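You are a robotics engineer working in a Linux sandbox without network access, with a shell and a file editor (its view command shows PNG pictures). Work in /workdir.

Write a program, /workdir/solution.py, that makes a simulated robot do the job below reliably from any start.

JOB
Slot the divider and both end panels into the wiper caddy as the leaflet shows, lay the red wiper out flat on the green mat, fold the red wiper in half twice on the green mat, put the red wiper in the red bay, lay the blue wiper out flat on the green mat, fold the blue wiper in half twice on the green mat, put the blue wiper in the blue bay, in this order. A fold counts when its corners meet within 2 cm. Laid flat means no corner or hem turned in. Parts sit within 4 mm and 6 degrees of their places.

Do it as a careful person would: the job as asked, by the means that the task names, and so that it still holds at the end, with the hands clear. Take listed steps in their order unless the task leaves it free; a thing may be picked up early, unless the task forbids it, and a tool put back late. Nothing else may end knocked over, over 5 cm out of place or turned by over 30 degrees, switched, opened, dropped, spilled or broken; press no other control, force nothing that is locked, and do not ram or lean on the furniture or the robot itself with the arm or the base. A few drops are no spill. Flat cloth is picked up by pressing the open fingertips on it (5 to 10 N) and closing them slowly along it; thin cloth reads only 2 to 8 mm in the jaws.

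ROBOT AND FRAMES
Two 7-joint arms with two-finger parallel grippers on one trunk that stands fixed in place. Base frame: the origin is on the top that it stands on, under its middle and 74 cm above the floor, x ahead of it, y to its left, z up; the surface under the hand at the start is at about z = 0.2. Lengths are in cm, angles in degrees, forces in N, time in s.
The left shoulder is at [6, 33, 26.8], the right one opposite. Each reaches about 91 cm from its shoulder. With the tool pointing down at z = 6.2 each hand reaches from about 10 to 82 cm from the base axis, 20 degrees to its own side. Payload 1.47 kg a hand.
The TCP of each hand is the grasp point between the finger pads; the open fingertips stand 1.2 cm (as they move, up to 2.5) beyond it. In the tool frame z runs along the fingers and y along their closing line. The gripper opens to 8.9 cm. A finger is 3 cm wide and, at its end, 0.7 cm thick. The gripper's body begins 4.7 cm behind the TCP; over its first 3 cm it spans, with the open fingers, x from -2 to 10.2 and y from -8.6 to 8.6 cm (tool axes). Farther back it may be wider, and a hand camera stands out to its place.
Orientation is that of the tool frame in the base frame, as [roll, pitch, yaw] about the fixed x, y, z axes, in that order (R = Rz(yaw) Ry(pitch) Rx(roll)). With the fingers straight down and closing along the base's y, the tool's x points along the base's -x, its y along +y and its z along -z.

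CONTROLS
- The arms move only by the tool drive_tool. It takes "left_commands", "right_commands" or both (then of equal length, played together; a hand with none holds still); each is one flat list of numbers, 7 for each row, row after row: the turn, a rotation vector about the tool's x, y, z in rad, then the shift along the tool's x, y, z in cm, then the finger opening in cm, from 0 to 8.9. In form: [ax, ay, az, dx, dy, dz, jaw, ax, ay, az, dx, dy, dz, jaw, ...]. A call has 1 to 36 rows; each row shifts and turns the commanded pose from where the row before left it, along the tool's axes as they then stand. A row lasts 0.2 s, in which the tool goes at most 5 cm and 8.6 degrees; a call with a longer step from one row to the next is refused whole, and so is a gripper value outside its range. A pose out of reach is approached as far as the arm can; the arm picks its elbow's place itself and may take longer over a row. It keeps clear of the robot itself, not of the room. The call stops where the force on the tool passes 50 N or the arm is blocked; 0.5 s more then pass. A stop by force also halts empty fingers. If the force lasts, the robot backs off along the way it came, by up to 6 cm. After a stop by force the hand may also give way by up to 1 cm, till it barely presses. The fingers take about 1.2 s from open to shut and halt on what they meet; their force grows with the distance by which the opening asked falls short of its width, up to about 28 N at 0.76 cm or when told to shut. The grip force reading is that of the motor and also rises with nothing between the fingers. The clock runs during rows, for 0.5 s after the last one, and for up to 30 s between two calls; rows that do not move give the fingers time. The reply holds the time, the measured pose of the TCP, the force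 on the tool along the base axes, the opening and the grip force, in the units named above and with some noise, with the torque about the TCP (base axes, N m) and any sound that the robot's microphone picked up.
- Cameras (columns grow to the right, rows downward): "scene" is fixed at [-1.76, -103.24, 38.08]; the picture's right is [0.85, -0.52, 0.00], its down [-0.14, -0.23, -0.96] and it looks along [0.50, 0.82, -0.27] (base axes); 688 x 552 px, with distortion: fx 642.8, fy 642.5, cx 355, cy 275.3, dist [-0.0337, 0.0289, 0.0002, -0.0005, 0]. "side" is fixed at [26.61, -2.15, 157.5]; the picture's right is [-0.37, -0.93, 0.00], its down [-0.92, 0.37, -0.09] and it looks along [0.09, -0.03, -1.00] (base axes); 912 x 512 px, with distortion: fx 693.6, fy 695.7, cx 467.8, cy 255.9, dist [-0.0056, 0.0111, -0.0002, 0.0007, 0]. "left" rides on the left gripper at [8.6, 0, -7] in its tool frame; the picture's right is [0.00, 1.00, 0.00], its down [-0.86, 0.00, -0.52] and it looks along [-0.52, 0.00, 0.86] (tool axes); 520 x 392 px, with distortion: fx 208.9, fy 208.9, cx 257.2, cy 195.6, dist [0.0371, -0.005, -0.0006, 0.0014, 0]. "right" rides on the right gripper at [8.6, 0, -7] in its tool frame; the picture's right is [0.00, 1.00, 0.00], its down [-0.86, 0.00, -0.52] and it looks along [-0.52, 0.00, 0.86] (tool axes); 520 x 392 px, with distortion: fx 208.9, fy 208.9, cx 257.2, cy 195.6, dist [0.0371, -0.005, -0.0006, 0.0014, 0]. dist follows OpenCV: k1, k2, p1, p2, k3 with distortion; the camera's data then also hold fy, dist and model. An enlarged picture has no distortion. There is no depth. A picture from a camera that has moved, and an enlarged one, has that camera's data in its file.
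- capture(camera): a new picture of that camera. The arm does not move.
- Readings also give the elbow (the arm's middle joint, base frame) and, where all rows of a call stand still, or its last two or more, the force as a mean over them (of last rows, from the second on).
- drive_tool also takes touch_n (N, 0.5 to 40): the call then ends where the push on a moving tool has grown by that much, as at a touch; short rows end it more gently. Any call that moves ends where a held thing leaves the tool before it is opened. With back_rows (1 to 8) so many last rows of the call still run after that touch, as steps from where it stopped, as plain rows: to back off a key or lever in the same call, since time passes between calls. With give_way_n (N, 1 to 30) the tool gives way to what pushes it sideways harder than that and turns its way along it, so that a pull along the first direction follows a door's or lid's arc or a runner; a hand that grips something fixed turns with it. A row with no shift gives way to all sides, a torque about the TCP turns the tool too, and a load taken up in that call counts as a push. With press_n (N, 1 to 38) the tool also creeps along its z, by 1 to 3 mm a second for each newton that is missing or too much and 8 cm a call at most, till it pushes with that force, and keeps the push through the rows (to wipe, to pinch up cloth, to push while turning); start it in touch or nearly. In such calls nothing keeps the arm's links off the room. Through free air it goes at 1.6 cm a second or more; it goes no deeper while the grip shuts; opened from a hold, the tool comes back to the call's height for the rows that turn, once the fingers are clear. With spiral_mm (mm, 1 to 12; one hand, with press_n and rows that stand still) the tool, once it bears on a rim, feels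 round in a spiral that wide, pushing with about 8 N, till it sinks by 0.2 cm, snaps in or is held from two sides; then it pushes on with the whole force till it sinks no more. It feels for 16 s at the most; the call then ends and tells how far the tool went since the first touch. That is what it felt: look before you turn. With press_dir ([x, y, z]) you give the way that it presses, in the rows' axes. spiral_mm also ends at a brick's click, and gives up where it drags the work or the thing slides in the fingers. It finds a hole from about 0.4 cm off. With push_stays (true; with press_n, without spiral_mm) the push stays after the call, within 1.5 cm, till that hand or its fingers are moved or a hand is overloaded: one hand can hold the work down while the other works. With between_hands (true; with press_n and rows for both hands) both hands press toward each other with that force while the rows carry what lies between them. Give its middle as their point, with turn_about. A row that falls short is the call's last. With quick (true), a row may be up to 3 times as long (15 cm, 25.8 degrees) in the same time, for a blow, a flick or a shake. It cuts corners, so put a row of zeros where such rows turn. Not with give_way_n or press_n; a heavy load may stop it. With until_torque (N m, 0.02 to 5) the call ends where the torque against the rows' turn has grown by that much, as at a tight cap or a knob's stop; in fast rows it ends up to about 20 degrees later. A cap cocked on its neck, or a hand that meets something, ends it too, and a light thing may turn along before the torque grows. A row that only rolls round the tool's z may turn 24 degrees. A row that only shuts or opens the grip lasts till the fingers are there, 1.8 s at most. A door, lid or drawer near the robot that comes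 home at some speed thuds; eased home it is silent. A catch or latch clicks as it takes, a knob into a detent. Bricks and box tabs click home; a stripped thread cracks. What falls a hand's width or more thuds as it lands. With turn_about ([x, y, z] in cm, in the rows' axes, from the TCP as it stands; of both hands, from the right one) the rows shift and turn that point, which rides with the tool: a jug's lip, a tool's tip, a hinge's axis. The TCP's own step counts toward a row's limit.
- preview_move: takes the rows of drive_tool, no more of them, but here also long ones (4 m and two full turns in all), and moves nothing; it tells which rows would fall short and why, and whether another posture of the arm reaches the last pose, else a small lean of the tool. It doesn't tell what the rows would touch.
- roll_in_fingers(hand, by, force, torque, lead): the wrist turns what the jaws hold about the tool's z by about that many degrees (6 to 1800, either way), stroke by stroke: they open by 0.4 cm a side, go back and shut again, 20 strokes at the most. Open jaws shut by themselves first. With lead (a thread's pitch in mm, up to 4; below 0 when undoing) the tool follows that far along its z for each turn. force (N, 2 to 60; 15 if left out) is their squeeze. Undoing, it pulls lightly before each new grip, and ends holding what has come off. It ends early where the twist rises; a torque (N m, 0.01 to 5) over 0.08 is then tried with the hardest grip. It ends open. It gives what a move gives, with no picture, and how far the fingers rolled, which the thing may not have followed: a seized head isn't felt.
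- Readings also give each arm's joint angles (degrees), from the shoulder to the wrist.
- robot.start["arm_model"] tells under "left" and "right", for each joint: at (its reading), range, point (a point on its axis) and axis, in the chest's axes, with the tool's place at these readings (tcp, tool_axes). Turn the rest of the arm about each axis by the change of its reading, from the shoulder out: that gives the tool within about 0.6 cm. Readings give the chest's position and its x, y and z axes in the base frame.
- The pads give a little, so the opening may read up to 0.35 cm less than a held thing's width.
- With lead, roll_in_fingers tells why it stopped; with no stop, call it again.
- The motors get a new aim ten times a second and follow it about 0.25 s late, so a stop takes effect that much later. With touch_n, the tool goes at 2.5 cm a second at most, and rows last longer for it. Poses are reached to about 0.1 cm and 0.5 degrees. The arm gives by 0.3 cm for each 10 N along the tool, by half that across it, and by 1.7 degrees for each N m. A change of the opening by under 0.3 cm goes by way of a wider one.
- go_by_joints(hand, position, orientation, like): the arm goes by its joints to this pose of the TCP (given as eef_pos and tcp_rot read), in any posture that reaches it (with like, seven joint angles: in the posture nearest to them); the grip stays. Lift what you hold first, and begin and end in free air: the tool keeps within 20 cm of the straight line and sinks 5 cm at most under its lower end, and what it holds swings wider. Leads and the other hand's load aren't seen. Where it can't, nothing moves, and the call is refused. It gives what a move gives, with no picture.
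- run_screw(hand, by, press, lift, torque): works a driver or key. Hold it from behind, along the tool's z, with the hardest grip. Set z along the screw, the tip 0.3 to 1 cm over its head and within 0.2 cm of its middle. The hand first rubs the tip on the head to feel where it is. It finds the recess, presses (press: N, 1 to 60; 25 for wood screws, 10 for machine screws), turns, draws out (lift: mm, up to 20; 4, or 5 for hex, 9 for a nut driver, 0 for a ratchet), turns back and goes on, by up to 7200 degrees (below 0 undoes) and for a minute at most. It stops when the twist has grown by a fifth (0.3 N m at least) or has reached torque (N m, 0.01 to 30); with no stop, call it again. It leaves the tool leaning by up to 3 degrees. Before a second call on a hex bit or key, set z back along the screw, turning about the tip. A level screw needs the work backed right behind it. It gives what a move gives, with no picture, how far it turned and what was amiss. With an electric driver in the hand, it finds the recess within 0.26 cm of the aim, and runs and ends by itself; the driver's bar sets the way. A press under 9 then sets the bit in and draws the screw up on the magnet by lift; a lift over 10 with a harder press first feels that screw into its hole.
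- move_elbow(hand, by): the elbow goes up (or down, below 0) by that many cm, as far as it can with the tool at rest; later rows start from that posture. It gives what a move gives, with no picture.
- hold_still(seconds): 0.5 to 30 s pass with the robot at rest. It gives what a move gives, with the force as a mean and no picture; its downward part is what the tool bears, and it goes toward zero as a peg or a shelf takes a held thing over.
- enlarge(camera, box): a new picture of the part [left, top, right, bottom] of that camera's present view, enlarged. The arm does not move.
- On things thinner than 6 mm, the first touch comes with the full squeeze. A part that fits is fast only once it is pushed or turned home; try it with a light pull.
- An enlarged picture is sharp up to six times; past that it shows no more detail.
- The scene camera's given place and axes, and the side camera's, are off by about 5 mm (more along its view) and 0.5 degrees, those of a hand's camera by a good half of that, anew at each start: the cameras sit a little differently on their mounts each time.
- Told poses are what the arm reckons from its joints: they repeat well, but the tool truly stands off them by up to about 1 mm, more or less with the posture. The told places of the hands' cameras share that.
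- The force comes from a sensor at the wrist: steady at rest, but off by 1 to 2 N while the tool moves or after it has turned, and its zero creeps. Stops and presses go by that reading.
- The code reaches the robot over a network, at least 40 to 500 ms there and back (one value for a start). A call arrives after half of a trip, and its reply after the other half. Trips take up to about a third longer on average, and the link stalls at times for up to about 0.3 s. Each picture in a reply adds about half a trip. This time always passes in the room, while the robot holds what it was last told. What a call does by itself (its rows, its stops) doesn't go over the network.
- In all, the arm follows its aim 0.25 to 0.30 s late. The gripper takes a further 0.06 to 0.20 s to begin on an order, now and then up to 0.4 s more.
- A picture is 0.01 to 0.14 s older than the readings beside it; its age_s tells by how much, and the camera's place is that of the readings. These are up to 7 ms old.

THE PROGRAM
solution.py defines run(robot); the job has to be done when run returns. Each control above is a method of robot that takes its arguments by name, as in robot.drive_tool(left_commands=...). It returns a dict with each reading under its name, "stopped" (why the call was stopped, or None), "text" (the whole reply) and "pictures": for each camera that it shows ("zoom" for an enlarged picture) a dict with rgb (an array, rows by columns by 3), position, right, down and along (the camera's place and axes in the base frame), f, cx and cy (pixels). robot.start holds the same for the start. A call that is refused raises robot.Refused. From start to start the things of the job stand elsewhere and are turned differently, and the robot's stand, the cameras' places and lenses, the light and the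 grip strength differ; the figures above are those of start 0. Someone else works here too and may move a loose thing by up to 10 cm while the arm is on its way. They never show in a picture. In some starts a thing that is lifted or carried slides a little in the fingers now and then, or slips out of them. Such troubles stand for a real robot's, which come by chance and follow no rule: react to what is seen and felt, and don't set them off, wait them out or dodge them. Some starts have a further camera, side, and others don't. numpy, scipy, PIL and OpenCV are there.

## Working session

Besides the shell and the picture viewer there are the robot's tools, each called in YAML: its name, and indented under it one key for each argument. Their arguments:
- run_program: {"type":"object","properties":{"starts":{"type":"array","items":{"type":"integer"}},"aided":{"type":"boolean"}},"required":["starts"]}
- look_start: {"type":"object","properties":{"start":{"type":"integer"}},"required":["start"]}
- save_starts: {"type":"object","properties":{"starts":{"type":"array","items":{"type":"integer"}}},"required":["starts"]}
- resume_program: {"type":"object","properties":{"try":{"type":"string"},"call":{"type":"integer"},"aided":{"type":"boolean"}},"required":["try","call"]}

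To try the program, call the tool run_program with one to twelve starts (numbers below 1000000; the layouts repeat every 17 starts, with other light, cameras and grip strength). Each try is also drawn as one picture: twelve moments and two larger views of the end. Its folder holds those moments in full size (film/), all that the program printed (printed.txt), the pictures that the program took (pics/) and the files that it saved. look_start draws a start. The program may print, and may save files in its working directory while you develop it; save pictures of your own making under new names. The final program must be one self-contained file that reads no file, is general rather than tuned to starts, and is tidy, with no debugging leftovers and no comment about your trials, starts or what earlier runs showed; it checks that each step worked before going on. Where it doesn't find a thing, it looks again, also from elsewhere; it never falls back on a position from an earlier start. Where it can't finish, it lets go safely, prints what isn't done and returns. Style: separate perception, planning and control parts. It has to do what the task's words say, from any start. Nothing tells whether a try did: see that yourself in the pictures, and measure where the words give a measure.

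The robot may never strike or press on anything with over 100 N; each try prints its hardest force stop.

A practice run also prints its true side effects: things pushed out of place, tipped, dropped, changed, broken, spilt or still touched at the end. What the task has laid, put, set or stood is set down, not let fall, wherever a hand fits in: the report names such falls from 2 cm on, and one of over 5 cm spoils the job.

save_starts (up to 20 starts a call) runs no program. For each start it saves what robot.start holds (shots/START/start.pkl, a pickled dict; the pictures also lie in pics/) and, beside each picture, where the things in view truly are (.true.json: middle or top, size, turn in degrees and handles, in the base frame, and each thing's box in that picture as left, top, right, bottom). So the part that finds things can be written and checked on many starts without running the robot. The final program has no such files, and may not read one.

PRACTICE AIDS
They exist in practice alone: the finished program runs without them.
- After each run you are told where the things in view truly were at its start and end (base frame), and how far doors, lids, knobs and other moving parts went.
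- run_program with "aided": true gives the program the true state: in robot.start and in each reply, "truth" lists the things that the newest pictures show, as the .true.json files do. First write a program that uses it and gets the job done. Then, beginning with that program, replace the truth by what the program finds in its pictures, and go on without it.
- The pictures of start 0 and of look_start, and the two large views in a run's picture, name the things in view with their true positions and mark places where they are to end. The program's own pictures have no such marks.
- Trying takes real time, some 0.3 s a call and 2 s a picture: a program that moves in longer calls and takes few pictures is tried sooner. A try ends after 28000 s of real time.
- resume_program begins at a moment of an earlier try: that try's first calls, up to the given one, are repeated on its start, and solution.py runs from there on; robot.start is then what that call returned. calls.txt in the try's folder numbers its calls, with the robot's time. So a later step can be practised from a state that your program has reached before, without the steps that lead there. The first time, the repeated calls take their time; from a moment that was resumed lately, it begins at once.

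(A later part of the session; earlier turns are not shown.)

```bash
cd /workdir && cat src/a_head.py src/e_plan.py
```

```text
"""Assemble the wiper caddy, then flatten, fold and stow the red and the blue wiper.

Parts: geometry, perception (pictures to places), planning (places to poses),
control (poses to motion) and the job that ties them together. Units: cm, degrees, N.
"""
import contextlib
import itertools
from dataclasses import dataclass, field, replace

import cv2
import numpy as np
from scipy import ndimage, optimize
from scipy.spatial.transform import Rotation

# ---------------------------------------------------------------- robot and work pieces

HANDS = ("left", "right")
OTHER = {"left": "right", "right": "left"}
SIDE = {"left": 1, "right": -1}
SHOULDER = {"left": np.array([6.0, 33.0]), "right": np.array([6.0, -33.0])}
OPEN = 8.9
CAMERA_AT = np.array([8.6, 0.0, -7.0])
CAMERA_SLANT = 31.0

MAT_TOP = 0.2
CADDY_HALF = np.array([19.5, 9.3])
CADDY_FLOOR, CADDY_RIM = 0.6, 5.7
SLOT_PITCH = 17.8
BAY_AT = {"red": -8.9, "blue": 8.9}
LABEL_HALF = np.array([5.5, 6.5])
PANEL_HALF, FOOT_HALF = 8.9, np.array([7.5, 1.4])
PANEL_HEIGHT = {"divider": 5.0, "end panel": 8.5}
LEAFLET_SLOPE, LEAFLET_TOP, LEAFLET_SPAN = 0.58, 27.5, (-45.0, 2.5)
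WIPER = 27.5


class Trouble(Exception):
    """A step did not work out; the caller may look again and retry."""


class Slipped(Trouble):
    """Something has left the fingers."""


# ---------------------------------------------------------------- geometry

DOWN = Rotation.from_euler("xyz", [180, 0, 180], degrees=True)


def norm(v):
    return np.linalg.norm(v, axis=-1)


def unit(v):
    return v / np.maximum(norm(v), 1e-9)[..., None]


def across(v):
    """The vector a quarter turn to the left of v."""
    return np.stack([-v[..., 1], v[..., 0]], -1)


def heading(v):
    return np.degrees(np.arctan2(v[..., 1], v[..., 0]))


def along(angle):
    a = np.radians(angle)
    return np.stack([np.cos(a), np.sin(a)], -1)


def wrap(angle, period=360.0):
    return (angle + period / 2) % period - period / 2


def lift(xy, z):
    xy = np.asarray(xy, float)
    return np.concatenate([xy, np.broadcast_to(np.asarray(z, float), xy.shape[:-1])[..., None]], -1)


def fit_line(points):
    """A point on and the direction of the line through the points, outliers set aside."""
    dx, dy, x, y = cv2.fitLine(np.float32(points), cv2.DIST_HUBER, 0.05, 1e-3, 1e-3).ravel()
    return np.array([x, y], float), np.array([dx, dy], float)


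def crossing(a, b):
    (p, d), (q, e) = a, b
    return p + d * ((q - p) @ across(e)) / (d @ across(e))


@dataclass
class Frame:
    """A place and a turn on the table."""
    origin: np.ndarray
    angle: float

    @property
    def axes(self):
        return np.array([along(self.angle), along(self.angle + 90)])

    def out(self, local):
        return self.origin + np.asarray(local, float) @ self.axes

    def into(self, points):
        return (np.asarray(points, float) - self.origin) @ self.axes.T


def pose(xy, z, yaw, jaw, tilt=(0.0, 0.0)):
    """[x, y, z, yaw, tilt x, tilt y, jaw]. At yaw 0 the camera is on the hand's -x side and
    the jaws close along y; yaw is not wrapped, so that it tells how the wrist is wound."""
    return np.array([xy[0], xy[1], z, yaw, tilt[0], tilt[1], jaw], float)


def leaning(direction, angle):
    """The tilt that takes the wrist toward a direction."""
    return across(np.asarray(direction, float)) * angle


def attitude(p):
    return (Rotation.from_rotvec([p[4], p[5], 0], degrees=True)
            * Rotation.from_euler("z", p[3], degrees=True) * DOWN)


def pose_from(position, rotation, like):
    """The pose of a measured tool, with the winding and the jaw of a known pose."""
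    finger = rotation.apply([0, 0, 1.0])
    axis = np.cross([0, 0, -1.0], finger)
    tilt = unit(axis) * np.degrees(np.arctan2(norm(axis), -finger[2]))
    x = (Rotation.from_rotvec(tilt, degrees=True).inv() * rotation * DOWN.inv()).apply([1.0, 0, 0])
    return pose(position, position[2], like[3] + wrap(heading(x) - like[3]), like[6], tilt)


def moved(p, xy=(0.0, 0.0), dz=0.0, z=None, jaw=None):
    q = p.copy()
    q[:2] += xy
    q[2] = q[2] + dz if z is None else z
    if jaw is not None:
        q[6] = jaw
    return q


# ---------------------------------------------------------------- planning: reach and room

TRAVEL_HEIGHT, PERCH_HEIGHT = 15.0, 34.0
MOST_TWIST, ARMS_APART = 163.0, 2.4
TIP_ON_CLOTH = 2.9
LOOK_PITCH = 12.0


def azimuth(hand, xy):
    return float(heading(np.asarray(xy[:2]) - SHOULDER[hand]))


def wound(hand, xy, yaw):
    """The count of a yaw that lies in the middle turn of the wrist at a place."""
    middle = azimuth(hand, xy) + 180 * SIDE[hand]
    return middle + wrap(yaw - middle)


def winding(hand, p):
    """The angle of the wrist's last joint at a pose, with the arm in its natural posture."""
    return SIDE[hand] * (p[3] - azimuth(hand, p)) - 180


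def twist(hand, p):
    return abs(winding(hand, p))


def natural_posture(hand, p):
    return [-SIDE[hand] * azimuth(hand, p), -30.0, 0.0, 140.0, 0.0, 70.0, winding(hand, p)]


def strain(hand, p):
    """By how much a pose is too far (above 0) or too near (below 0) for the arm."""
    finger = attitude(p).apply([0, 0, 1.0])
    wrist = p[:3] - 26.9 * finger - lift(SHOULDER[hand], 26.8)
    sideways = wrist - (wrist @ finger) * finger
    far = norm(wrist - 7.6 * unit(sideways)) - 62.5
    return max(far, 0.0) + min(norm(wrist[:2]) - 19.0, norm(wrist) - 23.0, 0.0)


def eased(hand, p):
    """The pose, leaned toward or away from the shoulder as far as the arm needs."""
    q = p.copy()
    for _ in range(15):
        excess = strain(hand, q)
        if excess == 0:
            break
        q[4:6] += leaning(along(azimuth(hand, p)), -3 * np.sign(excess))
    return q


def hand_points(p):
    """Points on the outside of the hand."""
    tip, body = p[6] / 2 + 0.7, 6.3 + 0.26 * p[6]
    half = [(1.5, tip, 2.4), (-1.5, tip, 2.4), (1.8, tip + 2.6, -1.5), (-1.8, tip + 2.6, -1.5),
            (2, body, -4.7), (-2, body, -4.7), (10.2, 2.5, -4.7), (12, 2.5, -8),
            (4, 6.5, -12), (-4, 6.5, -12), (7, 7, -24), (-7, 7, -24)]
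    return p[:3] + attitude(p).apply([(x, y * s, z) for x, y, z in half for s in (-1, 1)])


def arm_balls(hand, p):
    """Centres and radii of balls that enclose the hand, the wrist and half of the forearm."""
    body, shoulder = 3.0 + 0.26 * p[6], lift(SHOULDER[hand], 26.8)
    balls = np.array([(0, 0, 0, 1.6 + p[6] / 2), (0, body, -6.5, 3.4), (0, -body, -6.5, 3.4), (4.5, 0, -7, 3.2),
                      (9, 0, -7.5, 3.2), (0, 0, -13, 5.2), (0, 0, -19, 5.2), (0, 0, -25, 5.2)])
    centres = p[:3] + attitude(p).apply(balls[:, :3])
    finger, back = unit(p[:3] - centres[-1]), shoulder - centres[-1]
    wrist = centres[-1] + 7.6 * unit(back - (back @ finger) * finger)
    elbow = (wrist + shoulder) / 2 + [0, 0, np.sqrt(max(0.0, 32.5 ** 2 - norm(wrist - shoulder) ** 2 / 4))]
    return np.vstack([centres, wrist + np.outer([0, 0.25, 0.5], elbow - wrist)]), np.append(balls[:, 3], [5.5] * 3)


def clearance(poses):
    """The least distance between the two arms at these poses."""
    (a, ra), (b, rb) = (arm_balls(hand, poses[hand]) for hand in HANDS)
    return (norm(a[:, None] - b) - ra[:, None] - rb).min()


def fouls(p, points, margin=0.4):
    """Whether any of the points lies in the hand."""
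    x, y, z = attitude(p).inv().apply(points - p[:3]).T
    tip = p[6] / 2 + 0.7
    half = np.interp(-z, [-2.5, 1.5, 4.7], [tip, tip + 2.6, 6.3 + 0.26 * p[6]])
    body = (z < 2.5 + margin) & (np.abs(x) < 2 + margin) & (np.abs(y) < half + margin)
    return bool((body | ((z < margin - 4.7) & (x > 0) & (x < 12) & (np.abs(y) < 2.5 + margin))).any())


@dataclass
class Table:
    """What is known of the work place."""
    caddy: Frame = None
    mat: Mat = None
    sighted: dict = field(default_factory=dict)

    def in_leaflet(self, points, margin=0.6):
        local = self.mat.frame.into(points[..., :2])
        behind = local[..., 0] - self.mat.depth(local[..., 1]) - LEAFLET_SLOPE * points[..., 2]
        return ((behind > -margin) & (points[..., 2] < LEAFLET_TOP + margin)
                & (local[..., 1] > LEAFLET_SPAN[0]) & (local[..., 1] < LEAFLET_SPAN[1]))

    def in_caddy(self, points, margin=0.6):
        local = np.abs(self.caddy.into(points[..., :2]))
        height = np.where(local[..., 0] > SLOT_PITCH - 2, CADDY_FLOOR + PANEL_HEIGHT["end panel"], CADDY_RIM)
        return (local < CADDY_HALF + margin).all(-1) & (points[..., 2] < height + margin)

    def roomy(self, p, caddy=True):
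        """Whether the hand at this pose is clear of the leaflet and the caddy."""
        points = hand_points(p)
        return not ((self.mat and self.in_leaflet(points).any())
                    or (caddy and self.caddy and self.in_caddy(points).any()))

    def beside_caddy(self, xy):
        """Whether loose things of the job may lie at a place."""
        local = self.caddy.into(xy)
        return ((local[..., 1] > CADDY_HALF[1] + 1) & (local[..., 0] > -42) & (local[..., 0] < 32)
                & ~self.in_leaflet(lift(xy, 0.0), margin=0.0))

    def free_span(self):
        """The free stretch of the mat along its y."""
        wall = self.mat.frame.into(self.caddy.out([[-CADDY_HALF[0], CADDY_HALF[1]], CADDY_HALF]))
        return wall[:, 1].max(), 0.0

    def spot(self, width=WIPER):
        """Where a wiper is to lie open, as nearly between the arms as can be, and half the mat's depth there."""
        low, high = self.free_span()
        y = max(min(self.mat.frame.into([30.0, 0.0])[1], high - width / 2 - 1.5), low + 22.5)
        depth = min(self.mat.depth(y - WIPER / 2), self.mat.depth(y + WIPER / 2))
        return Frame(self.mat.frame.out([depth / 2, y]), self.mat.frame.angle), depth / 2

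    def on_mat(self, outline):
        """The share of an outline's area that lies on the mat."""
        local = self.mat.frame.into(outline.points)
        return area_of(np.clip(local, [0.0, -np.inf], [np.inf, 0.0])) / area_of(local)

    def bay(self, colour, turn=0.0):
        return Frame(self.caddy.out([BAY_AT[colour], 0.0]), self.caddy.angle + turn)

    def suits(self, hand, poses):
        """Whether the hand has room at all of the poses, and its wrist the turn."""
        return all(self.roomy(p) and twist(hand, p) < MOST_TWIST for p in poses)


def viewpoint(hand, target, height, yaw):
    """A pose from which the hand's camera looks down on a place, from aside if the arm needs that."""
    back = -along(azimuth(hand, target))
    upright = attitude(pose(target, 0, yaw, OPEN, leaning(along(yaw), LOOK_PITCH)))
    for aside in (0, 4, -4, 8, -8, 12, -12, 16, 20, 25, 30, 35):
        rotation = Rotation.from_rotvec(lift(leaning(back, np.degrees(np.arctan2(aside, height))), 0), degrees=True) * upright
        position = lift(target + aside * back, height) - rotation.apply(CAMERA_AT)
        p = pose_from(position, rotation, pose(target, 0, wound(hand, position, yaw), OPEN))
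        if strain(hand, p) == 0:
            break
    return p


def resting(hand, turn=0.0):
    xy = SHOULDER[hand] + [26.0, 21.0 * SIDE[hand]]
    return pose(xy, 32.0, azimuth(hand, xy) + (180 + turn) * SIDE[hand], OPEN)


def outside(hand, p, radius):
    """The pose, moved away from the arm's base till it is at least so far from it."""
    offset = p[:2] - SHOULDER[hand]
    return moved(p, max(0.0, radius - norm(offset)) * unit(offset))


def perches(poses):
    """Poses in free air near the present ones, far enough apart for the arms to change their posture."""
    places = {hand: SHOULDER[hand] + np.clip(norm(p[:2] - SHOULDER[hand]), 28, 44) * along(azimuth(hand, p))
              for hand, p in poses.items()}
    lack = max(0.0, 36.0 - (places["left"][1] - places["right"][1])) / 2
    high = {hand: outside(hand, pose(places[hand] + [0.0, SIDE[hand] * lack], PERCH_HEIGHT, 0.0, p[6]), 28.0)
            for hand, p in poses.items()}
    return {hand: wound_like(hand, high[hand], p) for hand, p in poses.items()}


def wound_like(hand, p, other):
    """The pose, turned so that the wrist is wound as at another one."""
    return pose(p, p[2], other[3] + azimuth(hand, p) - azimuth(hand, other), p[6], p[4:6])


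def route(hand, start, goal, height=TRAVEL_HEIGHT, aside=0.0):
    """Up, out to the arm's own side if asked, round its base and down: always six poses."""
    up, over = moved(start, z=max(start[2], height)), moved(goal, z=max(goal[2], height))
    radius = min(norm(up[:2] - SHOULDER[hand]), norm(over[:2] - SHOULDER[hand]), 30.0)
    away, beside = (outside(hand, moved(p, (0.0, SIDE[hand] * aside)), radius) for p in (up, over))
    for p, near in ((away, up), (beside, over)):
        p[3] += azimuth(hand, p) - azimuth(hand, near) if twist(hand, p) > max(160, twist(hand, near)) else 0.0
    return [up, away, outside(hand, (away + beside) / 2, radius), beside, over, goal]


# ---------------------------------------------------------------- planning: panels

SLOTS = (("divider", 0.0), ("end panel", SLOT_PITCH), ("end panel", -SLOT_PITCH))
GRIP_DEPTH = {"divider": 0.5, "end panel": 2.0}
PANEL_JAW, CARRY_OVER = 3.0, 9.8
PANEL_HOLDS = ((0, 0.0), (12, 0.0), (-12, 0.0), (24, 1.2), (-20, -0.8), (34, 2.2), (12, 4.5), (24, 5.0), (36, 5.5),
               (-12, -4.5), (48, 6.5))


def panel_grip(hand, panel, flip, pitch, offset):
    yaw = wound(hand, panel.frame.origin, panel.frame.angle + flip)
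    depth = GRIP_DEPTH[panel.kind] * (1.0 if pitch < 30 else 0.6)
    return pose(panel.frame.origin + offset * along(yaw), panel.top - depth, yaw, PANEL_JAW, leaning(along(yaw), pitch))


def seated(table, kind, slot):
    return Panel(kind, Frame(table.caddy.out([slot, 0.0]), table.caddy.angle + 90), CADDY_FLOOR)


def way_into_slot(place, goal, end):
    """Dip one lower corner of the panel into the slot, draw it up to the wall, level the panel and lower it."""
    u = end * along(goal.frame.angle)
    corner, rim, way = lift(goal.frame.origin + PANEL_HALF * u, goal.floor), CADDY_RIM - CADDY_FLOOR, []
    for angle, slide, height in ((6, -0.35, rim + 1.0), (6, -0.35, rim - 0.6), (6, 0.18, rim - 0.6),
                                 (0, 0.2, rim - 0.6), (0, 0.0, rim - 0.9), (0, 0.0, -1.0)):
        turn = Rotation.from_rotvec(lift(leaning(u, angle), 0), degrees=True)
        position = corner + turn.apply(place[:3] - corner) + lift(slide * u, height)
        way.append(pose_from(position, turn * attitude(place), moved(place, jaw=0.0)))
    return way


def set_aside(table, panel, others):
    """The panel as it would stand at the freest place of the mat."""
    mat, (low, high) = table.mat.frame, table.free_span()
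    places = [Panel(panel.kind, Frame(mat.out([x, y]), mat.angle + turn))
              for x in (11.0, 17.0) for y in np.arange(low + 12, high - 8, 4.0) for turn in (0, 90)]
    return max(places, key=lambda place: min(15.0, *map(place.distance, others)) - norm(place.frame.origin - panel.frame.origin) / 20)


def transfers(table, panel, goal, others):
    """Ways to take a panel to a goal, as (hand, flip at the pick, flip at the goal, pitch, offset), easiest first."""
< truncated lines 375-508 >
...          path = [fingertips_at(hand, xy, TIP_ON_CLOTH, yaw, STROKE_JAW) for xy in (start, start + shift)]
            if table.suits(hand, path) and all(strain(hand, p) == 0 and norm(p[4:6]) < 16 for p in path):
                cost = abs(yaw - at[hand][3]) / 60 + max(0, twist(hand, path[0]) - 110) / 15 + sum(norm(p[4:6]) for p in path) / 5
                yield cost + norm(start - SHOULDER[hand]) / 10, hand, path

    options = []
    for hands in itertools.permutations(HANDS, len(strokes)):
        for chosen in itertools.product(*(choices(hand, *stroke) for hand, stroke in zip(hands, strokes))):
            paths = {hand: path for _, hand, path in chosen}
            gap = min(clearance({hand: paths[hand][k] for hand in HANDS}) for k in (0, 1)) if len(paths) > 1 else 6.0
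            if gap > 3.0:
                options.append((sum(cost for cost, _, _ in chosen) - min(gap, 6.0), paths))
    return [paths for _, paths in sorted(options, key=lambda option: option[0])[:4]]


# ---------------------------------------------------------------- planning: laying a wiper flat

SPLAYS = ((0, 0), (12, 0), (0, 12), (12, 12), (21, 0), (0, 21), (21, -9), (-9, 21), (19, 19))


@dataclass
class Progress:
    """What has been tried on a wiper that is to lie flat."""
    trail: np.ndarray = None
    hung_from: str = None
    slides: int = 0
    hem_lays: int = 0
    setbacks: int = 0

    def laid(self, trail, hung_from):
        self.trail, self.hung_from, self.slides, self.setbacks = trail, hung_from, 0, 0
        self.hem_lays = self.hem_lays + 1 if hung_from == "hem" else 0


def lies_flat(table, outline, sheet, slides):
    """Whether a wiper lies flat and on the mat; what slides do not take out any more is a mere ripple."""
    return (sheet.fault < (1.0 if slides < 2 else 1.35) and table.on_mat(outline) > (0.97 if slides < 3 else 0.93)
            and abs(sheet.frame.angle - table.mat.frame.angle) < 20)


def slides_for(table, sheet, past):
    """Slides (leading side, shift) that roll out the worst hem of an open wiper or centre a flat one, best first."""
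    spot, room = table.spot()
    if not sheet.open or abs(sheet.frame.angle - spot.angle) > 20:
        return []
    outward = along(sheet.frame.angle + np.array([270.0, 0.0, 90.0, 180.0]))
    (x, y), (wall, edge) = spot.into(sheet.points).T, np.array(table.free_span()) - table.mat.frame.into(spot.origin)[1]
    free = y.min() - wall - 6.0, room - 0.4 - x.max(), edge + 1.0 - y.max(), x.min() + room + 4.0
    home = np.array([0.3 - x.mean(), min(0.0, edge - 1.0 - y.max()) + max(0.0, wall + 7.0 - y.min())]) @ spot.axes
    if sheet.fault < (1.0 if past.slides < 2 else 1.35):
        wanted = [(int((outward @ home).argmax()), (outward @ home).max())]
    else:
        suspect = sheet.rucks + sheet.dents / 40 - (0 if past.trail is None else 0.012 * outward @ past.trail)
        worst = int(suspect.argmax())
        lack = WIPER - min(norm(sheet.points[k] - sheet.points[k - 1]) for k in (worst, worst - 2))
        wanted = [((worst + 2) % 4, np.clip(2 * lack + 1.5, 3.0, 7.0)), (worst, 3.5)]
    slides = []
    for (side, amount), part in itertools.product(wanted, (1.0, 0.7)):
        length, sideways = part * min(amount, free[side]), across(outward[side])
        if length > min(1.6, 0.6 * amount) and length > 0.5:
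            slides.append((side, length * outward[side] + np.clip(home @ sideways, -length / 4, length / 4) * sideways))
    return slides


def slide_strokes(sheet, side, shift):
    """Strokes that draw a wiper along by the corners of one side, parting a little to keep that side straight."""
    first, second = sheet.corners[side], sheet.corners[(side + 1) % 4]
    apart = 0.12 * norm(shift) * unit(second.point - first.point)
    return [(corner.point + STROKE_INSET * corner.inward, shift + way) for corner, way in ((first, -apart), (second, apart))]


def abreast(table, pinches, angle):
    """The holds that come side by side when turned to an angle, each with the way that their edge then faces."""
    found = []
    for splays, direction in itertools.product(SPLAYS, (1, -1)):
        right, left = (replace(pinch, splay=splay) for pinch, splay in zip(pinches[::direction], splays))
        turn = float(wrap(heading(left.place - right.place) - 90 - angle))
        if abs(turn) < 105 and norm(left.place - right.place) > 9:
            frame = Frame((left.place + right.place) / 2, angle + turn)
            found += [(abs(turn) - 15 * direction + 2 * np.abs(splays).sum(), hold, direction)
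                      for hold in holds(frame, {"left": left, "right": right}) if hold.fits(table)]
    return [option[1:] for option in sorted(found, key=lambda option: option[0])]


def laying_ways(room, direction, is_hem):
    """Ways (x, z, lean) to lower a hanging wiper and draw it along the mat, longest drag first."""
    length = WIPER - HEM_PINCH[1]
    if direction > 0:
        end = room - 2.5 if is_hem else 5.5
        styles = [(room - 4 - length - drag, end, lean, -16.0 * is_hem) for drag, lean in ((4, 8), (4, 22), (1, 22), (-2, 30))]
    else:
        land = 1.2 - room
        styles = [(land, land + length + drag, 0.0, 0.0) for drag in (4.5, 2.5, 0.5, -2.5)]
    return [[(direction * x, z, lean) for x, z, lean in
             ((land, 30.0, first), (land, 26.5, first), (land + 4, 24.0, first), (end - 2.5, 9.0, last),
              (end, 6.0, last), (end, 3.4, last))] for land, end, first, last in styles]


def spreading_ways(table, pinches, is_hem):
    """Holds with two pinches, each with its way to lay the wiper and that way's frame, easiest first."""
    spot, room = table.spot(WIPER if is_hem else 1.4 * WIPER)
    for style, (hold, direction) in itertools.product(range(4), abreast(table, pinches, spot.angle)):
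        yield hold, laying_ways(room, direction if is_hem else 1, is_hem)[style], spot


def kite_way(table, hand, grip, outward, direction):
    """One hand's path that hangs a wiper from a corner and lays it out along the mat."""
    spot, _ = table.spot()
    low, _ = table.free_span()
    wall = low - table.mat.frame.into(spot.origin)[1]
    tail, head = (wall + 3.0, wall + 39.0) if direction > 0 else (wall + 46.5, wall + 9.5)
    turn = wrap(spot.angle + 90 * direction - heading(outward))
    yaw = wound(hand, spot.origin, grip[3] + turn)
    raised = grip[:2] + [min(0.0, 0.6 * (spot.origin[0] - grip[0])), 0.0]
    way = [(grip[:2], grip[2] + 8.0, grip[3]), (raised, 30.0, grip[3]), ([spot.origin[0], raised[1]], 44.0, (grip[3] + yaw) / 2),
           (spot.out([0, tail - direction]), 44.0, yaw), (spot.out([0, tail]), 37.0, yaw),
           (spot.out([0, tail + 8 * direction]), 31.0, yaw), (spot.out([0, head - 2 * direction]), 8.0, yaw),
           (spot.out([0, head]), 6.0, yaw), (spot.out([0, head - 2 * direction]), 3.4, yaw)]
    return [eased(hand, pose(xy, z, a, 0.0)) for xy, z, a in way]


def kite_ways(table, pinch, at):
    """One hand, its grip, its path and the way that it draws the wiper out, easiest first."""
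    options = []
    for hand, flip, direction in itertools.product(HANDS, (90, -90), (1, -1)):
        yaw = wound(hand, pinch.place, heading(pinch.outward) + flip)
        grip = fingertips_at(hand, pinch.place, TIP_ON_CLOTH, yaw, pinch.width)
        way = kite_way(table, hand, grip, pinch.outward, direction)
        if strain(hand, grip) == 0 and norm(grip[4:6]) < 13 and table.suits(hand, [grip, *way]):
            cost = (abs(way[-1][3] - yaw) + abs(yaw - at[hand][3]) / 2 + 3 * norm(way[3][4:6])
                    + 10 * norm(way[-1][4:6]) + 30 * norm(grip[4:6]) + 2 * norm(pinch.place - SHOULDER[hand]))
            options.append((cost, hand, grip, way, direction * along(table.mat.frame.angle + 90)))
    return [option[1:] for option in sorted(options, key=lambda option: option[0])]


# ---------------------------------------------------------------- planning: folding and stowing

FOLD_OUT = ((0.0, 26.5), (4.0, 24.5), (14.5, 21.2), (24.7, 12.3), (16.7, 12.0))
END_PINCH, END_INSET = (4.0, 2.8), 2.1
END_SPLAYS = ((12.0, 12.0), (16.0, 9.0), (8.0, 17.0), (15.0, 15.0), (4.0, 21.0))
BAY_WAY = ((-13.0, 23.0), (-12.0, 16.0), (-4.0, 12.0), (2.0, 9.0), (4.6, 6.5), (4.0, 4.9))

# A sweep gathers an edge against the inner finger: (outer finger, inner finger, roll), measured in from that edge.
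HEMS_SWEEP = ((-0.6, 4.8, 3.2), (2.4, 4.8, 5.0), (4.8, 4.8, 6.0))
CREASE_SWEEP = ((0.8, 4.8, 0.0), (2.8, 4.8, 0.0), (4.8, 4.8, 0.0))
STOW_SWEEP = ((-1.2, 4.0, 2.5), (4.0, 4.0, 5.0))


@dataclass
class Doubling:
    """How the held end comes back over the lying one: the cloth in the fingers, the way (x, z) of the hands
    relative to where the ends meet, the opening that irons the pinch flat, and a last pull on the upper layer."""
    held: float
    way: tuple
    opening: float
    pull: float


FIRST_FOLD = Doubling(4.8, ((5.5, 10.0), (2.2, 7.0), (0.4, 5.2), (1.2, 3.4)), 4.0, 1.2)
SECOND_FOLD = Doubling(4.5, ((5.0, 9.5), (2.2, 6.6), (0.6, 4.4), (0.0, 3.4)), 5.7, 0.0)


def edge_frame(first, second):
    """The frame of the edge between two corners that follow each other, with x into the cloth."""
    return Frame((first.point + second.point) / 2, float(heading(second.point - first.point)) + 90)


def hem_holds(first, second):
    """Holds on the hem between two corners that follow each other."""
    edge, u = edge_frame(first, second), unit(second.point - first.point)
    pinches = [hem_pinch(corner.point, way, across(u), HEM_PINCH) for corner, way in ((first, u), (second, -u))]
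    pinches.sort(key=lambda pinch: -pinch.place[1])
    return holds(Frame(edge.out([HEM_PINCH[1], 0.0]), edge.angle), dict(zip(HANDS, pinches)))[:3]


def first_folds(table, sheet):
    """Holds on the near hem, or else the far one, each with the frame in which the other hem is to land."""
    spot, room = table.spot()
    near, far = hem_holds(sheet.corners[3], sheet.corners[0]), hem_holds(sheet.corners[1], sheet.corners[2])
    ways = [(near, shift - room, 0) for shift in (1.5, -0.5, 3.5, -2.5)] + [(far, room - shift, 180) for shift in (3.5, 1.2)]
    return [(hold, Frame(spot.out([x, 0.0]), spot.angle + turn)) for found, x, turn in ways for hold in found if hold.fits(table)]


def end_holds(first, second, creaseward):
    """Holds on a short end of a wiper folded once, the pinch at the hems first. The hands are close, so they lean apart."""
    edge = edge_frame(first, second)
    hems, crease = sorted((first.point, second.point), key=lambda point: point @ creaseward)
    u, inward, found = unit(crease - hems), along(edge.angle), []
    for splays, order in itertools.product(END_SPLAYS, (HANDS, HANDS[::-1])):
        pinches = [hem_pinch(point, way, inward, END_PINCH, END_INSET, splay) for point, way, splay in zip((hems, crease), (u, -u), splays)]
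        found += holds(Frame(edge.out([END_PINCH[1], 0.0]), edge.angle), dict(zip(order, pinches)))[:1]
    return found


def second_folds(table, corners, creaseward):
    """Holds on either end of a wiper folded once, each with the frame in which the other end is to land."""
    mat, (low, high) = table.mat.frame, table.free_span()
    x, middle = mat.into(np.mean([corner.point for corner in corners], 0))[0], mat.into([35.0, 0.0])[1]
    options = []
    for side, first, second in ((1, corners[2], corners[3]), (-1, corners[0], corners[1])):
        y = np.clip(middle + 12 * side, *((low + 28.0, high + 2.0) if side > 0 else (low + 1.0, high - 24.0)))
        options += [(hold, Frame(mat.out([x, y]), mat.angle - 90 * side))
                    for hold in end_holds(first, second, creaseward) if hold.fits(table)]
    return sorted(options, key=lambda option: sum(pinch.splay ** 2 for pinch in option[0].pinches.values()))


def end_sweeps(hold):
    """The hands' paths that gather both layers of the held end."""
    return {hand: [hold.pose(hand, hold.frame, (outer + inner) / 2 - pinch.depth, TIP_ON_CLOTH, -roll, jaw=inner - outer)
                   for outer, inner, roll in sweep]
            for (hand, pinch), sweep in zip(hold.pinches.items(), (HEMS_SWEEP, CREASE_SWEEP))}


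def truing_strokes(outline, stacks, end, aim):
    """Strokes that bring the upper layer's corners over the lowest ones: a pull at the end, or else toward the crease."""
    strokes = []
    for stack in stacks:
        side = np.sign(end.into(stack.lowest)[1])
        error = (stack.lowest - stack.upper) @ end.axes.T + [aim, 0.0]
        crease = end.into(outline.farthest(along(end.angle + 45 * side)).point)
        slack = 2 * max(0.0, WIPER / 2 - 0.6 - crease[0])
        if error[0] + slack > max(0.6, norm(error) - 0.3):
            amount = min(error[0] + slack, 3.0)
            strokes.append((end.out(crease - [2.4 + amount / 2, 2.4 * side]), amount * end.axes[0]))
        else:
            strokes.append((stack.upper + np.array([2.3, -2.3 * side]) @ end.axes, error @ end.axes))
    return strokes


def stowing_ways(table, colour, crease):
    """One hand, its sweep at the middle of a folded wiper's crease, its way into the bay and that way's direction."""
    outward, options = -along(crease.angle), []
    for hand, flip, side in itertools.product(HANDS, (90, -90), (90, -90)):
        yaw, bay = wound(hand, crease.origin, heading(outward) + flip), table.bay(colour, side)
        turned = wound(hand, bay.origin, bay.angle + flip)
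        sweep = [fingertips_at(hand, crease.out([(outer + inner) / 2, 0.0]), TIP_ON_CLOTH, yaw, inner - outer, leaning(outward, roll))
                 for outer, inner, roll in STOW_SWEEP]
        way = [fingertips_at(hand, crease.out([STOW_SWEEP[-1][0] - s, 0.0]), z, yaw, 0.0) for s, z in ((0.5, 6.0), (1.0, 23.0))]
        way += [fingertips_at(hand, bay.out([s, 0.0]), z, turned, 0.0) for s, z in BAY_WAY]
        if table.suits(hand, sweep) and all(twist(hand, p) < MOST_TWIST and table.roomy(p, caddy=False) for p in way):
            cost = abs(turned - yaw) + 10 * norm(way[-1][4:6]) + 10 * norm(sweep[0][4:6]) + twist(hand, way[-1]) / 4
            options.append((cost + norm(bay.origin - SHOULDER[hand]), hand, sweep, way, along(bay.angle)))
    return [option[1:] for option in sorted(options, key=lambda option: option[0])]


def unstowing_ways(table, colour):
    """One hand, its grip on a wiper in its bay and its way back to the mat; the camera stays over the divider."""
    bay, (spot, _) = table.bay(colour), table.spot()
    place = bay.out([-np.sign(BAY_AT[colour]), 0.0])
    for hand in sorted(HANDS, key=lambda hand: norm(place - SHOULDER[hand])):
        yaw = wound(hand, place, bay.angle + 180 * (BAY_AT[colour] < 0))
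        grip = fingertips_at(hand, place, TIP_ON_CLOTH + CADDY_FLOOR, yaw, TIP_PINCH[0])
        way = [eased(hand, wound_like(hand, pose(xy, z, 0.0, 0.0), grip)) for xy, z in
               ((place, 12.0), (place, 36.0), (spot.out([0.0, -6.0]), 36.0), (spot.out([0.0, -6.0]), 14.0), (spot.origin, 4.0))]
        yield hand, grip, way
```

```bash
cd /workdir && sed -n 232,372p src/e_plan.py
```

```text
def transfers(table, panel, goal, others):
    """Ways to take a panel to a goal, as (hand, flip at the pick, flip at the goal, pitch, offset), easiest first."""
    ways = []
    for hand, take, put, (pitch, offset) in itertools.product(HANDS, (0, 180), (0, 180), PANEL_HOLDS):
        ends = panel_grip(hand, panel, take, pitch, offset), panel_grip(hand, goal, put, pitch, offset)
        if (all(table.roomy(p, caddy=False) and twist(hand, p) < 160 and abs(strain(hand, p)) < 4 for p in ends)
                and not any(fouls(ends[0], other.ridge()) for other in others)):
            cost = (abs(pitch) / 6 + abs(offset) / 2 + abs(ends[0][3] - ends[1][3]) / 90 + 3 * (hand == "left")
                    + sum(abs(strain(hand, p)) + max(0, twist(hand, p) - 110) / 15 for p in ends))
            ways.append((cost, (hand, take, put, pitch, offset)))
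    return [way for _, way in sorted(ways, key=lambda way: way[0])]


# ---------------------------------------------------------------- planning: holding and stroking cloth

TIP = 2.5
PINCH_INSET = 1.8
HEM_PINCH, TIP_PINCH = (4.2, 3.0), (4.4, 3.3)
STROKE_JAW, STROKE_INSET = 0.4, 2.9


def fingertips_at(hand, xy, z, yaw, jaw, tilt=(0.0, 0.0)):
    """A pose, leaned as far as the arm needs, with the fingertips where an upright hand would have them."""
    p = eased(hand, pose(xy, z, yaw, jaw, tilt))
    p[:3] -= TIP * (attitude(p).apply([0, 0, 1.0]) + [0, 0, 1])
    p[2] += np.sin(np.radians(norm(p[4:6])))
    return p


@dataclass
class Pinch:
    """Where the jaws shut on a wiper, which way its edge lies from there, and how far off that is.
    The hand leans away from the other one by its splay, and turns by its skew once the wiper is up."""
    place: np.ndarray
    outward: np.ndarray
    width: float
    depth: float
    splay: float = 0.0
    skew: float = 0.0


def hem_pinch(point, u, inward, size, inset=PINCH_INSET, splay=0.0):
    return Pinch(point + inset * u + size[1] * inward, -inward, *size, splay)


def tip_pinch(tip):
    return Pinch(tip.point + TIP_PINCH[1] * tip.inward, -tip.inward, *TIP_PINCH)


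def on_one_layer(pinch, tip, surface, deeper):
    """The pinch, moved in from a square tip till no edge runs under the fingers, so that it takes one layer only."""
    if abs(tip.angle - 90) > 16 or tip.roughness > 0.3:
        return pinch
    reach = pinch.width / 2 + 0.5

    def cost(shift):
        under = patch(pinch.place + shift * tip.inward, pinch.outward, (-reach, reach), (-1.4, 1.4))
        return max(surface.clutter(under), 0.06) + shift / 40

    return replace(pinch, place=pinch.place + min(np.arange(deeper, 6.1, 0.75), key=cost) * tip.inward)


def pair_pinches(first, second, is_hem, surface, deeper):
    """Pinches at two tips: across the hem between them at a square corner, else across the tip."""
    u, pinches = unit(second.point - first.point), []
    for tip, arm, side in ((first, first.forward, 1), (second, second.backward, -1)):
        square = is_hem and tip.angle > 68 and arm @ u * side > 0.87
        pinch = hem_pinch(tip.point, arm, side * across(arm), HEM_PINCH) if square else tip_pinch(tip)
        pinch.skew = float(wrap(heading(u) - 90 - heading(pinch.outward))) if is_hem else 0.0
        pinches.append(on_one_layer(pinch, tip, surface, deeper))
    return pinches


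@dataclass
class Hold:
    """Both hands on one edge of a wiper. Its frame has y along that edge."""
    frame: Frame
    pinches: dict
    yaws: dict
    spread: float = 0.0

    def offset(self, hand):
        y = self.frame.into(self.pinches[hand].place)[1]
        return y + np.sign(y) * self.spread

    def turn(self, frame):
        return wrap(frame.angle - self.frame.angle)

    def pose(self, hand, frame, x, z, lean=0.0, raised=1.0, jaw=0.0):
        pinch, y = self.pinches[hand], self.offset(hand)
        yaw = self.yaws[hand] + self.turn(frame) + raised * pinch.skew
        tilt = leaning(along(yaw), np.sign(y * along(yaw) @ frame.axes[1]) * pinch.splay) + leaning(frame.axes[0], lean)
        return fingertips_at(hand, frame.out([x, y]), z, yaw, jaw, tilt)

    def paths(self, frame, way):
        """The hands' paths that take the held edge through (x, z) or (x, z, lean) in a frame."""
        return {hand: [self.pose(hand, frame, *stage) for stage in way] for hand in HANDS}

    def grips(self):
        return {hand: self.pose(hand, self.frame, 0.0, TIP_ON_CLOTH, raised=0.0, jaw=pinch.width) for hand, pinch in self.pinches.items()}

    def fits(self, table):
        """Whether the hands have room at the grips, and reach them with no more lean than is meant."""
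        grips = self.grips()
        return (all(abs(norm(p[4:6]) - abs(self.pinches[hand].splay)) < 0.6 and table.suits(hand, [p]) for hand, p in grips.items())
                and clearance(grips) > ARMS_APART)

    def lifting(self, frame, x, lean=0.0):
        """From the pinch to hanging free over a place."""
        between = Frame((self.frame.origin + frame.origin) / 2, self.frame.angle + self.turn(frame) / 2)
        stages = (self.frame, 0.0, 7.0, 0.0, 0.0), (between, 0.0, 18.0, 0.0, 0.5), (frame, 0.0, 30.0), (frame, x, 30.0, lean)
        return {hand: [self.pose(hand, *stage) for stage in stages] for hand in HANDS}

    def outward(self, frame):
        return {hand: along(heading(pinch.outward) + self.turn(frame)) for hand, pinch in self.pinches.items()}

    def gap(self):
        return abs(self.offset("left") - self.offset("right"))


def holds(frame, pinches):
    """The holds with these pinches, those with the cameras outboard first."""
    options = []
    for hand, pinch in pinches.items():
        outboard = frame.angle - 90 * np.sign(frame.into(pinch.place)[1])
        yaws = [wound(hand, frame.origin, heading(pinch.outward) + flip) for flip in (90, -90)]
        options.append(sorted(yaws, key=lambda yaw: max(100, abs(wrap(yaw + pinch.skew - outboard))) + twist(hand, pose(frame.origin, 0, yaw, 0)) / 9))
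    return [Hold(frame, pinches, dict(zip(pinches, yaws))) for yaws in itertools.product(*options)]


def stroking_ways(table, strokes, at):
    """Each hand's poses at the start and the end of one or two strokes (start, shift), easiest first."""
    def choices(hand, start, shift):
        for turn in range(0, 360, 45):
            yaw = wound(hand, start, table.mat.frame.angle + turn)
            path = [fingertips_at(hand, xy, TIP_ON_CLOTH, yaw, STROKE_JAW) for xy in (start, start + shift)]
            if table.suits(hand, path) and all(strain(hand, p) == 0 and norm(p[4:6]) < 16 for p in path):
                cost = abs(yaw - at[hand][3]) / 60 + max(0, twist(hand, path[0]) - 110) / 15 + sum(norm(p[4:6]) for p in path) / 5
                yield cost + norm(start - SHOULDER[hand]) / 10, hand, path
```

```bash
cd /workdir && cat src/f_rig.py
```

```text
# ---------------------------------------------------------------- control: arms and cameras

ZOOM_BOX = [90, 0, 430, 256]
PINCH_PRESS, STROKE_PRESS = 7.0, 4.0


def rows_of(poses):
    rows = []
    for a, b in zip(poses, poses[1:]):
        back = attitude(a).inv()
        rows += [*(back * attitude(b)).as_rotvec(), *back.apply(b[:3] - a[:3]), np.clip(b[6], 0, OPEN)]
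    return [float(value) for value in rows]


class Rig:
    """Moves the arms through poses, and takes pictures."""

    def __init__(self, robot):
        self.robot, self.reply, self.at = robot, robot.start, {}
        self.errors = {hand: np.zeros(6) for hand in HANDS}
        self.eyes = [hand for hand in ("right", "left") if is_usable(robot.start["pictures"][hand])]
        for hand in HANDS:
            self.locate(hand, min(OPEN, self.opening(hand)))

    def joints(self, hand):
        return self.reply[hand + "_joint angles"]

    def locate(self, hand, jaw):
        """Take up where a hand is; the last joint tells how its wrist is wound."""
        yaw = azimuth(hand, self.reply[hand + "_eef_pos"]) + SIDE[hand] * (180 + self.joints(hand)[6])
        self.at[hand] = pose((0, 0), 0, yaw, jaw)
        self.at[hand] = self.measured(hand)

    def measured(self, hand):
        rotation = Rotation.from_euler("xyz", self.reply[hand + "_tcp_rot"], degrees=True)
        return pose_from(self.reply[hand + "_eef_pos"], rotation, self.at[hand])

    def opening(self, hand):
        return self.reply[hand + "_opening"]

    def wrench(self, hand):
        """The force (N) and the torque (N cm) on a tool."""
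        return np.array([self.reply[hand + "_force"], 100 * np.asarray(self.reply[hand + "_moment"])])

    def holds(self, hand):
        return self.at[hand][6] == 0 and self.opening(hand) > 0.08

    def steps(self, paths, speed, turn, rows=0):
        """The paths, cut into steps that the hands take together."""
        poses = {hand: [self.at[hand]] for hand in paths}
        for goals in zip(*(np.atleast_2d(path) for path in paths.values())):
            gaps = [goal - poses[hand][-1] for hand, goal in zip(paths, goals)]
            count = max(max(norm(gap[:3]) / speed, (abs(gap[3]) + norm(gap[4:6])) / turn, abs(gap[6]) / OPEN) for gap in gaps)
            count = max(rows, int(np.ceil(count - 1e-3)))
            for hand, gap, goal in zip(paths, gaps, goals):
                poses[hand] += [goal - gap * k / count for k in reversed(range(count))]
        return {hand: path if len(path) > 1 else path * 2 for hand, path in poses.items()}

    def apart(self, paths):
        """How near the arms come to each other on the paths; starting out from nearer than usual is allowed for."""
        poses = self.steps(paths, speed=4.0, turn=15.0)
        gaps = [clearance({**self.at, **dict(zip(poses, step))}) for step in zip(*poses.values())]
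        return min(gaps) + max(0.0, ARMS_APART + 0.3 - gaps[0])

    def can(self, paths):
        """Whether the arms reach all of the paths without meeting each other."""
        if self.apart(paths) < ARMS_APART:
            return False
        poses = self.steps(paths, speed=40.0, turn=70.0)
        try:
            reply = self.robot.preview_move(**{hand + "_commands": rows_of(poses[hand][:37]) for hand in paths})
        except self.robot.Refused:
            return False
        return "fall short" not in reply["text"]

    def move(self, paths, **options):
        """Follow the paths; tells whether a wanted touch ended the move. Only what is being carried must stay in the fingers."""
        goals = {hand: np.atleast_2d(path)[-1] for hand, path in paths.items()}
        try:
            return self.follow(paths, **options)
        except Slipped:
            if "press_n" not in options and any(goal[6] == 0 for goal in goals.values()):
                raise
            return self.follow(goals, **options)

    def follow(self, paths, speed=4.5, turn=8.0, rows=0, **options):
        if self.apart(paths) < ARMS_APART / 2:
            raise Trouble("the arms would come too close to each other")
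        poses = self.steps(paths, speed, turn, rows)
        for first in range(0, len(next(iter(poses.values()))) - 1, 36):
            part = {hand: poses[hand][first:first + 37] for hand in paths}
            try:
                self.reply = self.robot.drive_tool(**{hand + "_commands": rows_of(part[hand]) for hand in part}, **options)
            except self.robot.Refused as refusal:
                raise Trouble(f"a move was refused: {refusal}") from refusal
            stopped, missed = self.reply["stopped"], False
            for hand in part:
                self.at[hand] = part[hand][-1].copy()
                there = self.measured(hand)
                off = norm(there[:3] - self.at[hand][:3]) > 1.2 or norm(there[3:6] - self.at[hand][3:6]) > 6
                missed |= off and "press_n" not in options
                if stopped or off or "press_n" in options:
                    self.at[hand] = there
            if stopped and "left the tool" in stopped:
                raise Slipped(stopped)
            if stopped and "touch_n" in options:
                return True
            if stopped or missed:
                raise Trouble(stopped or "a pose was out of reach")
        return False

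    def shift(self, hands, xy=(0.0, 0.0), dz=0.0, z=None, jaw=None, **options):
        return self.move({hand: moved(self.at[hand], xy, dz, z, jaw) for hand in hands}, **options)

    def routes(self, goals, height=TRAVEL_HEIGHT):
        """Paths to the goals: straight, or by way of each arm's own side where that keeps the arms apart."""
        options = [{hand: route(hand, self.at[hand], goal, height, aside) for hand, goal in goals.items()}
                   for aside in (0.0, 14.0)]
        return max(options, key=lambda paths: round(min(self.apart(paths), ARMS_APART + 2), 1))

    def straighten(self, goals):
        """Bring empty arms that have drifted, or have far to turn, into their natural posture, wound for their goals."""
        hands = [hand for hand, goal in goals.items()
                 if abs(self.joints(hand)[2]) > 30 or abs(winding(hand, goal) - winding(hand, self.at[hand])) > 70]
        if not hands or any(self.at[hand][6] == 0 for hand in HANDS):
            return
        high = perches(self.at)
        self.move({hand: [moved(self.at[hand], z=max(self.at[hand][2], TRAVEL_HEIGHT)), high[hand]]
                   for hand in (HANDS if self.at["left"][1] - self.at["right"][1] < 36 else hands)})
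        for hand in hands:
            p = wound_like(hand, high[hand], goals[hand])
            with contextlib.suppress(self.robot.Refused):
                self.reply = self.robot.go_by_joints(hand=hand, position=p[:3].tolist(), like=list(map(float, natural_posture(hand, p))),
                                                     orientation=attitude(p).as_euler("xyz", degrees=True).tolist())
                self.locate(hand, p[6])
                if not self.reply["stopped"] and norm(self.at[hand] - p) < 2.0:
                    self.at[hand] = p

    def travel(self, goals, height=TRAVEL_HEIGHT):
        self.straighten(goals)
        self.move(self.routes(goals, height))

    def make_room(self, hand, places):
        """Take the other hand out of the way if it is near any of the places."""
        other = OTHER[hand]
        nearest = max(SIDE[other] * place[1] for place in [self.at[hand], *places])
        if SIDE[other] * self.at[other][1] - nearest < 30 and norm(self.at[other][:2] - resting(other)[:2]) > 3:
            self.move(self.routes({other: resting(other, np.clip(winding(other, self.at[other]), -110, 110))}))

    def prepare(self, paths):
        """Get ready to go down to where the paths begin; tells whether the hands get there and along them."""
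        if len(paths) == 1:
            self.make_room(*next(iter(paths.items())))
        elif min(clearance(dict(zip(paths, step))) for step in zip(*paths.values())) < ARMS_APART:
            return False
        above = {hand: moved(path[0], dz=6.0) for hand, path in paths.items()}
        self.straighten(above)
        return self.can({hand: way + paths[hand] for hand, way in self.routes(above).items()})

    def view(self, hand, box=ZOOM_BOX):
        if box is None:
            return View(self.robot.capture(camera=hand)["pictures"][hand], hand, self.errors[hand])
        return View(self.robot.enlarge(camera=hand, box=list(box))["pictures"]["zoom"], hand, self.errors[hand])

    def look(self, table, target, height, yaws=(0, 90, 180, 270), hands=HANDS, box=ZOOM_BOX):
        """A picture of a place from above, by the camera that gets there most easily."""
        options = []
        for hand, yaw in itertools.product([h for h in self.eyes if h in hands] or self.eyes, yaws):
            p = viewpoint(hand, np.asarray(target, float), height, yaw)
            if table.suits(hand, [p]):
                cost = (norm(p[:3] - self.at[hand][:3]) / 20 + abs(p[3] - self.at[hand][3]) / 40
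                        + abs(norm(p[4:6]) - LOOK_PITCH) / 2 + max(0, twist(hand, p) - 130) / 10)
                options.append((cost, hand, p))
        for _, hand, p in sorted(options, key=lambda option: option[0]):
            self.make_room(hand, [p])
            self.straighten({hand: p})
            if self.can(self.routes({hand: p})):
                self.move(self.routes({hand: p}))
                self.shift([hand])
                return self.view(hand, box)
        raise Trouble("no camera gets a view of the place")

    # ------------------------------------------------------------ control: panels in the fingers

    def take_panel(self, hand, grip):
        self.travel({hand: moved(grip, dz=7.0)})
        if self.move({hand: grip}, speed=1.0, touch_n=8.0):
            raise Trouble("the fingers met something at a panel")
        self.shift([hand], jaw=0.0)
        self.shift([hand], rows=2)
        if not self.holds(hand):
            raise Trouble("the fingers missed a panel")

    def release_panel(self, hand):
        self.shift([hand], jaw=2.5, rows=5)
        self.shift([hand], dz=9.0)

    def carry_panel(self, hand, goal, height):
        """Carry the held panel over to a pose and lower it there; tells whether it met something on the way down."""
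        self.move({hand: route(hand, self.at[hand], goal, height)[:-1]}, speed=2.5, turn=6.0)
        self.shift([hand], rows=2)
        return self.move({hand: goal}, speed=0.5, touch_n=5.0)

    def slot_panel(self, hand, way):
        """Take the held panel along its way into a slot; tells whether it got all the way down."""
        if self.carry_panel(hand, way[0], way[-1][2] + 1.0 + CARRY_OVER) or self.move({hand: way[1]}, speed=0.3, touch_n=4.0):
            return False
        free, bottom = self.wrench(hand), way[-1]
        self.move({hand: way[2]}, rows=4, touch_n=8.0)
        self.move({hand: way[3:5]}, turn=1.0)
        for _ in range(5):
            self.move({hand: bottom}, speed=0.4, touch_n=7.0)
            to_go = self.at[hand][2] - bottom[2] - 1.0
            if not 0.4 < to_go < 3.9:
                break
            ease = np.clip(0.02 * (self.wrench(hand) - free)[0, :2], -0.15, 0.15)
            self.shift([hand], ease, dz=0.1)
            bottom = moved(self.at[hand], z=bottom[2])
        return to_go < 0.8

    def stand_panel(self, hand, place):
        """Stand the held panel on the table again."""
        self.carry_panel(hand, moved(place, dz=3.0, jaw=0.0), place[2] + CARRY_OVER)
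        self.move({hand: moved(place, dz=-1.0, jaw=0.0)}, speed=0.4, touch_n=8.0)
        self.release_panel(hand)

    # ------------------------------------------------------------ control: cloth in the fingers

    def touch_down(self, grips, force=PINCH_PRESS):
        """Set the fingertips on the cloth and press."""
        self.travel({hand: moved(p, dz=6.0) for hand, p in grips.items()})
        self.move({hand: [moved(p, dz=1.5), p] for hand, p in grips.items()}, speed=2.5, rows=2)
        self.shift(grips, rows=3, press_n=force)

    def pinch(self, grips, outward):
        """Pinch up the cloth; a hand that comes up empty tries again a little farther in."""
        for deeper, wider in ((0.0, 0.0), (0.5, -0.6), (1.6, 1.4)):
            self.touch_down({hand: moved(p, -deeper * outward[hand], jaw=p[6] + wider) for hand, p in grips.items()})
            self.shift(grips, dz=-0.01, jaw=0.0, rows=9, press_n=PINCH_PRESS)
            grips = {hand: grips[hand] for hand in self.empty_handed(grips)}
            if not grips:
                return
            self.shift(grips, dz=2.0, jaw=3.0)
        raise Trouble("the pinch missed the cloth")

    def empty_handed(self, hands):
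        """Lift a little; gives the hands that hold nothing."""
        self.shift(hands, rows=2)
        with contextlib.suppress(Trouble):
            self.shift(hands, dz=1.2, rows=3)
        return [hand for hand in hands if not self.holds(hand)]

    def sweep_up(self, paths):
        """Pinch with the inner fingers at rest, so that the outer ones push all layers of an edge up against them."""
        self.touch_down({hand: path[0] for hand, path in paths.items()})
        for stage in zip(*(path[1:] for path in paths.values())):
            self.move({hand: moved(p, z=self.at[hand][2]) for hand, p in zip(paths, stage)}, rows=11, press_n=PINCH_PRESS)
        if self.empty_handed(paths):
            raise Trouble("the pinch missed the cloth")

    def tauten(self, most, force=2.5):
        """Draw the hands apart till the cloth between them pulls; gives how far each one went."""
        gap = self.at["left"][:2] - self.at["right"][:2]
        self.move({hand: moved(self.at[hand], SIDE[hand] * most * unit(gap)) for hand in HANDS}, speed=0.3, touch_n=force)
        if not all(self.holds(hand) for hand in HANDS):
            raise Trouble("the wiper slipped from a hand")
        return (norm(self.at["left"][:2] - self.at["right"][:2]) - norm(gap)) / 2 - 0.1

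    def release_cloth(self, hands):
        self.shift(hands, jaw=3.0, rows=4)
        self.shift(hands, dz=6.0)

    def smooth_out(self, outward, width, pull):
        """Open on the mat, the inner finger at rest, so that the outer one irons the pinch flat; then draw the layer out."""
        self.shift(outward, rows=3, press_n=STROKE_PRESS)
        self.move({hand: moved(self.at[hand], way * width / 2, jaw=width) for hand, way in outward.items()},
                  rows=10, press_n=STROKE_PRESS)
        if pull:
            self.move({hand: moved(self.at[hand], way * pull) for hand, way in outward.items()}, rows=4, press_n=STROKE_PRESS)
        self.shift(outward, dz=6.0)

    def stroke(self, paths):
        """Slide the uppermost layer of cloth with the fingertips."""
        self.touch_down({hand: start for hand, (start, _) in paths.items()}, force=STROKE_PRESS)
        self.move({hand: self.at[hand] + end - start for hand, (start, end) in paths.items()}, speed=0.5, rows=3, press_n=STROKE_PRESS)
        self.shift(paths, dz=6.0)
```

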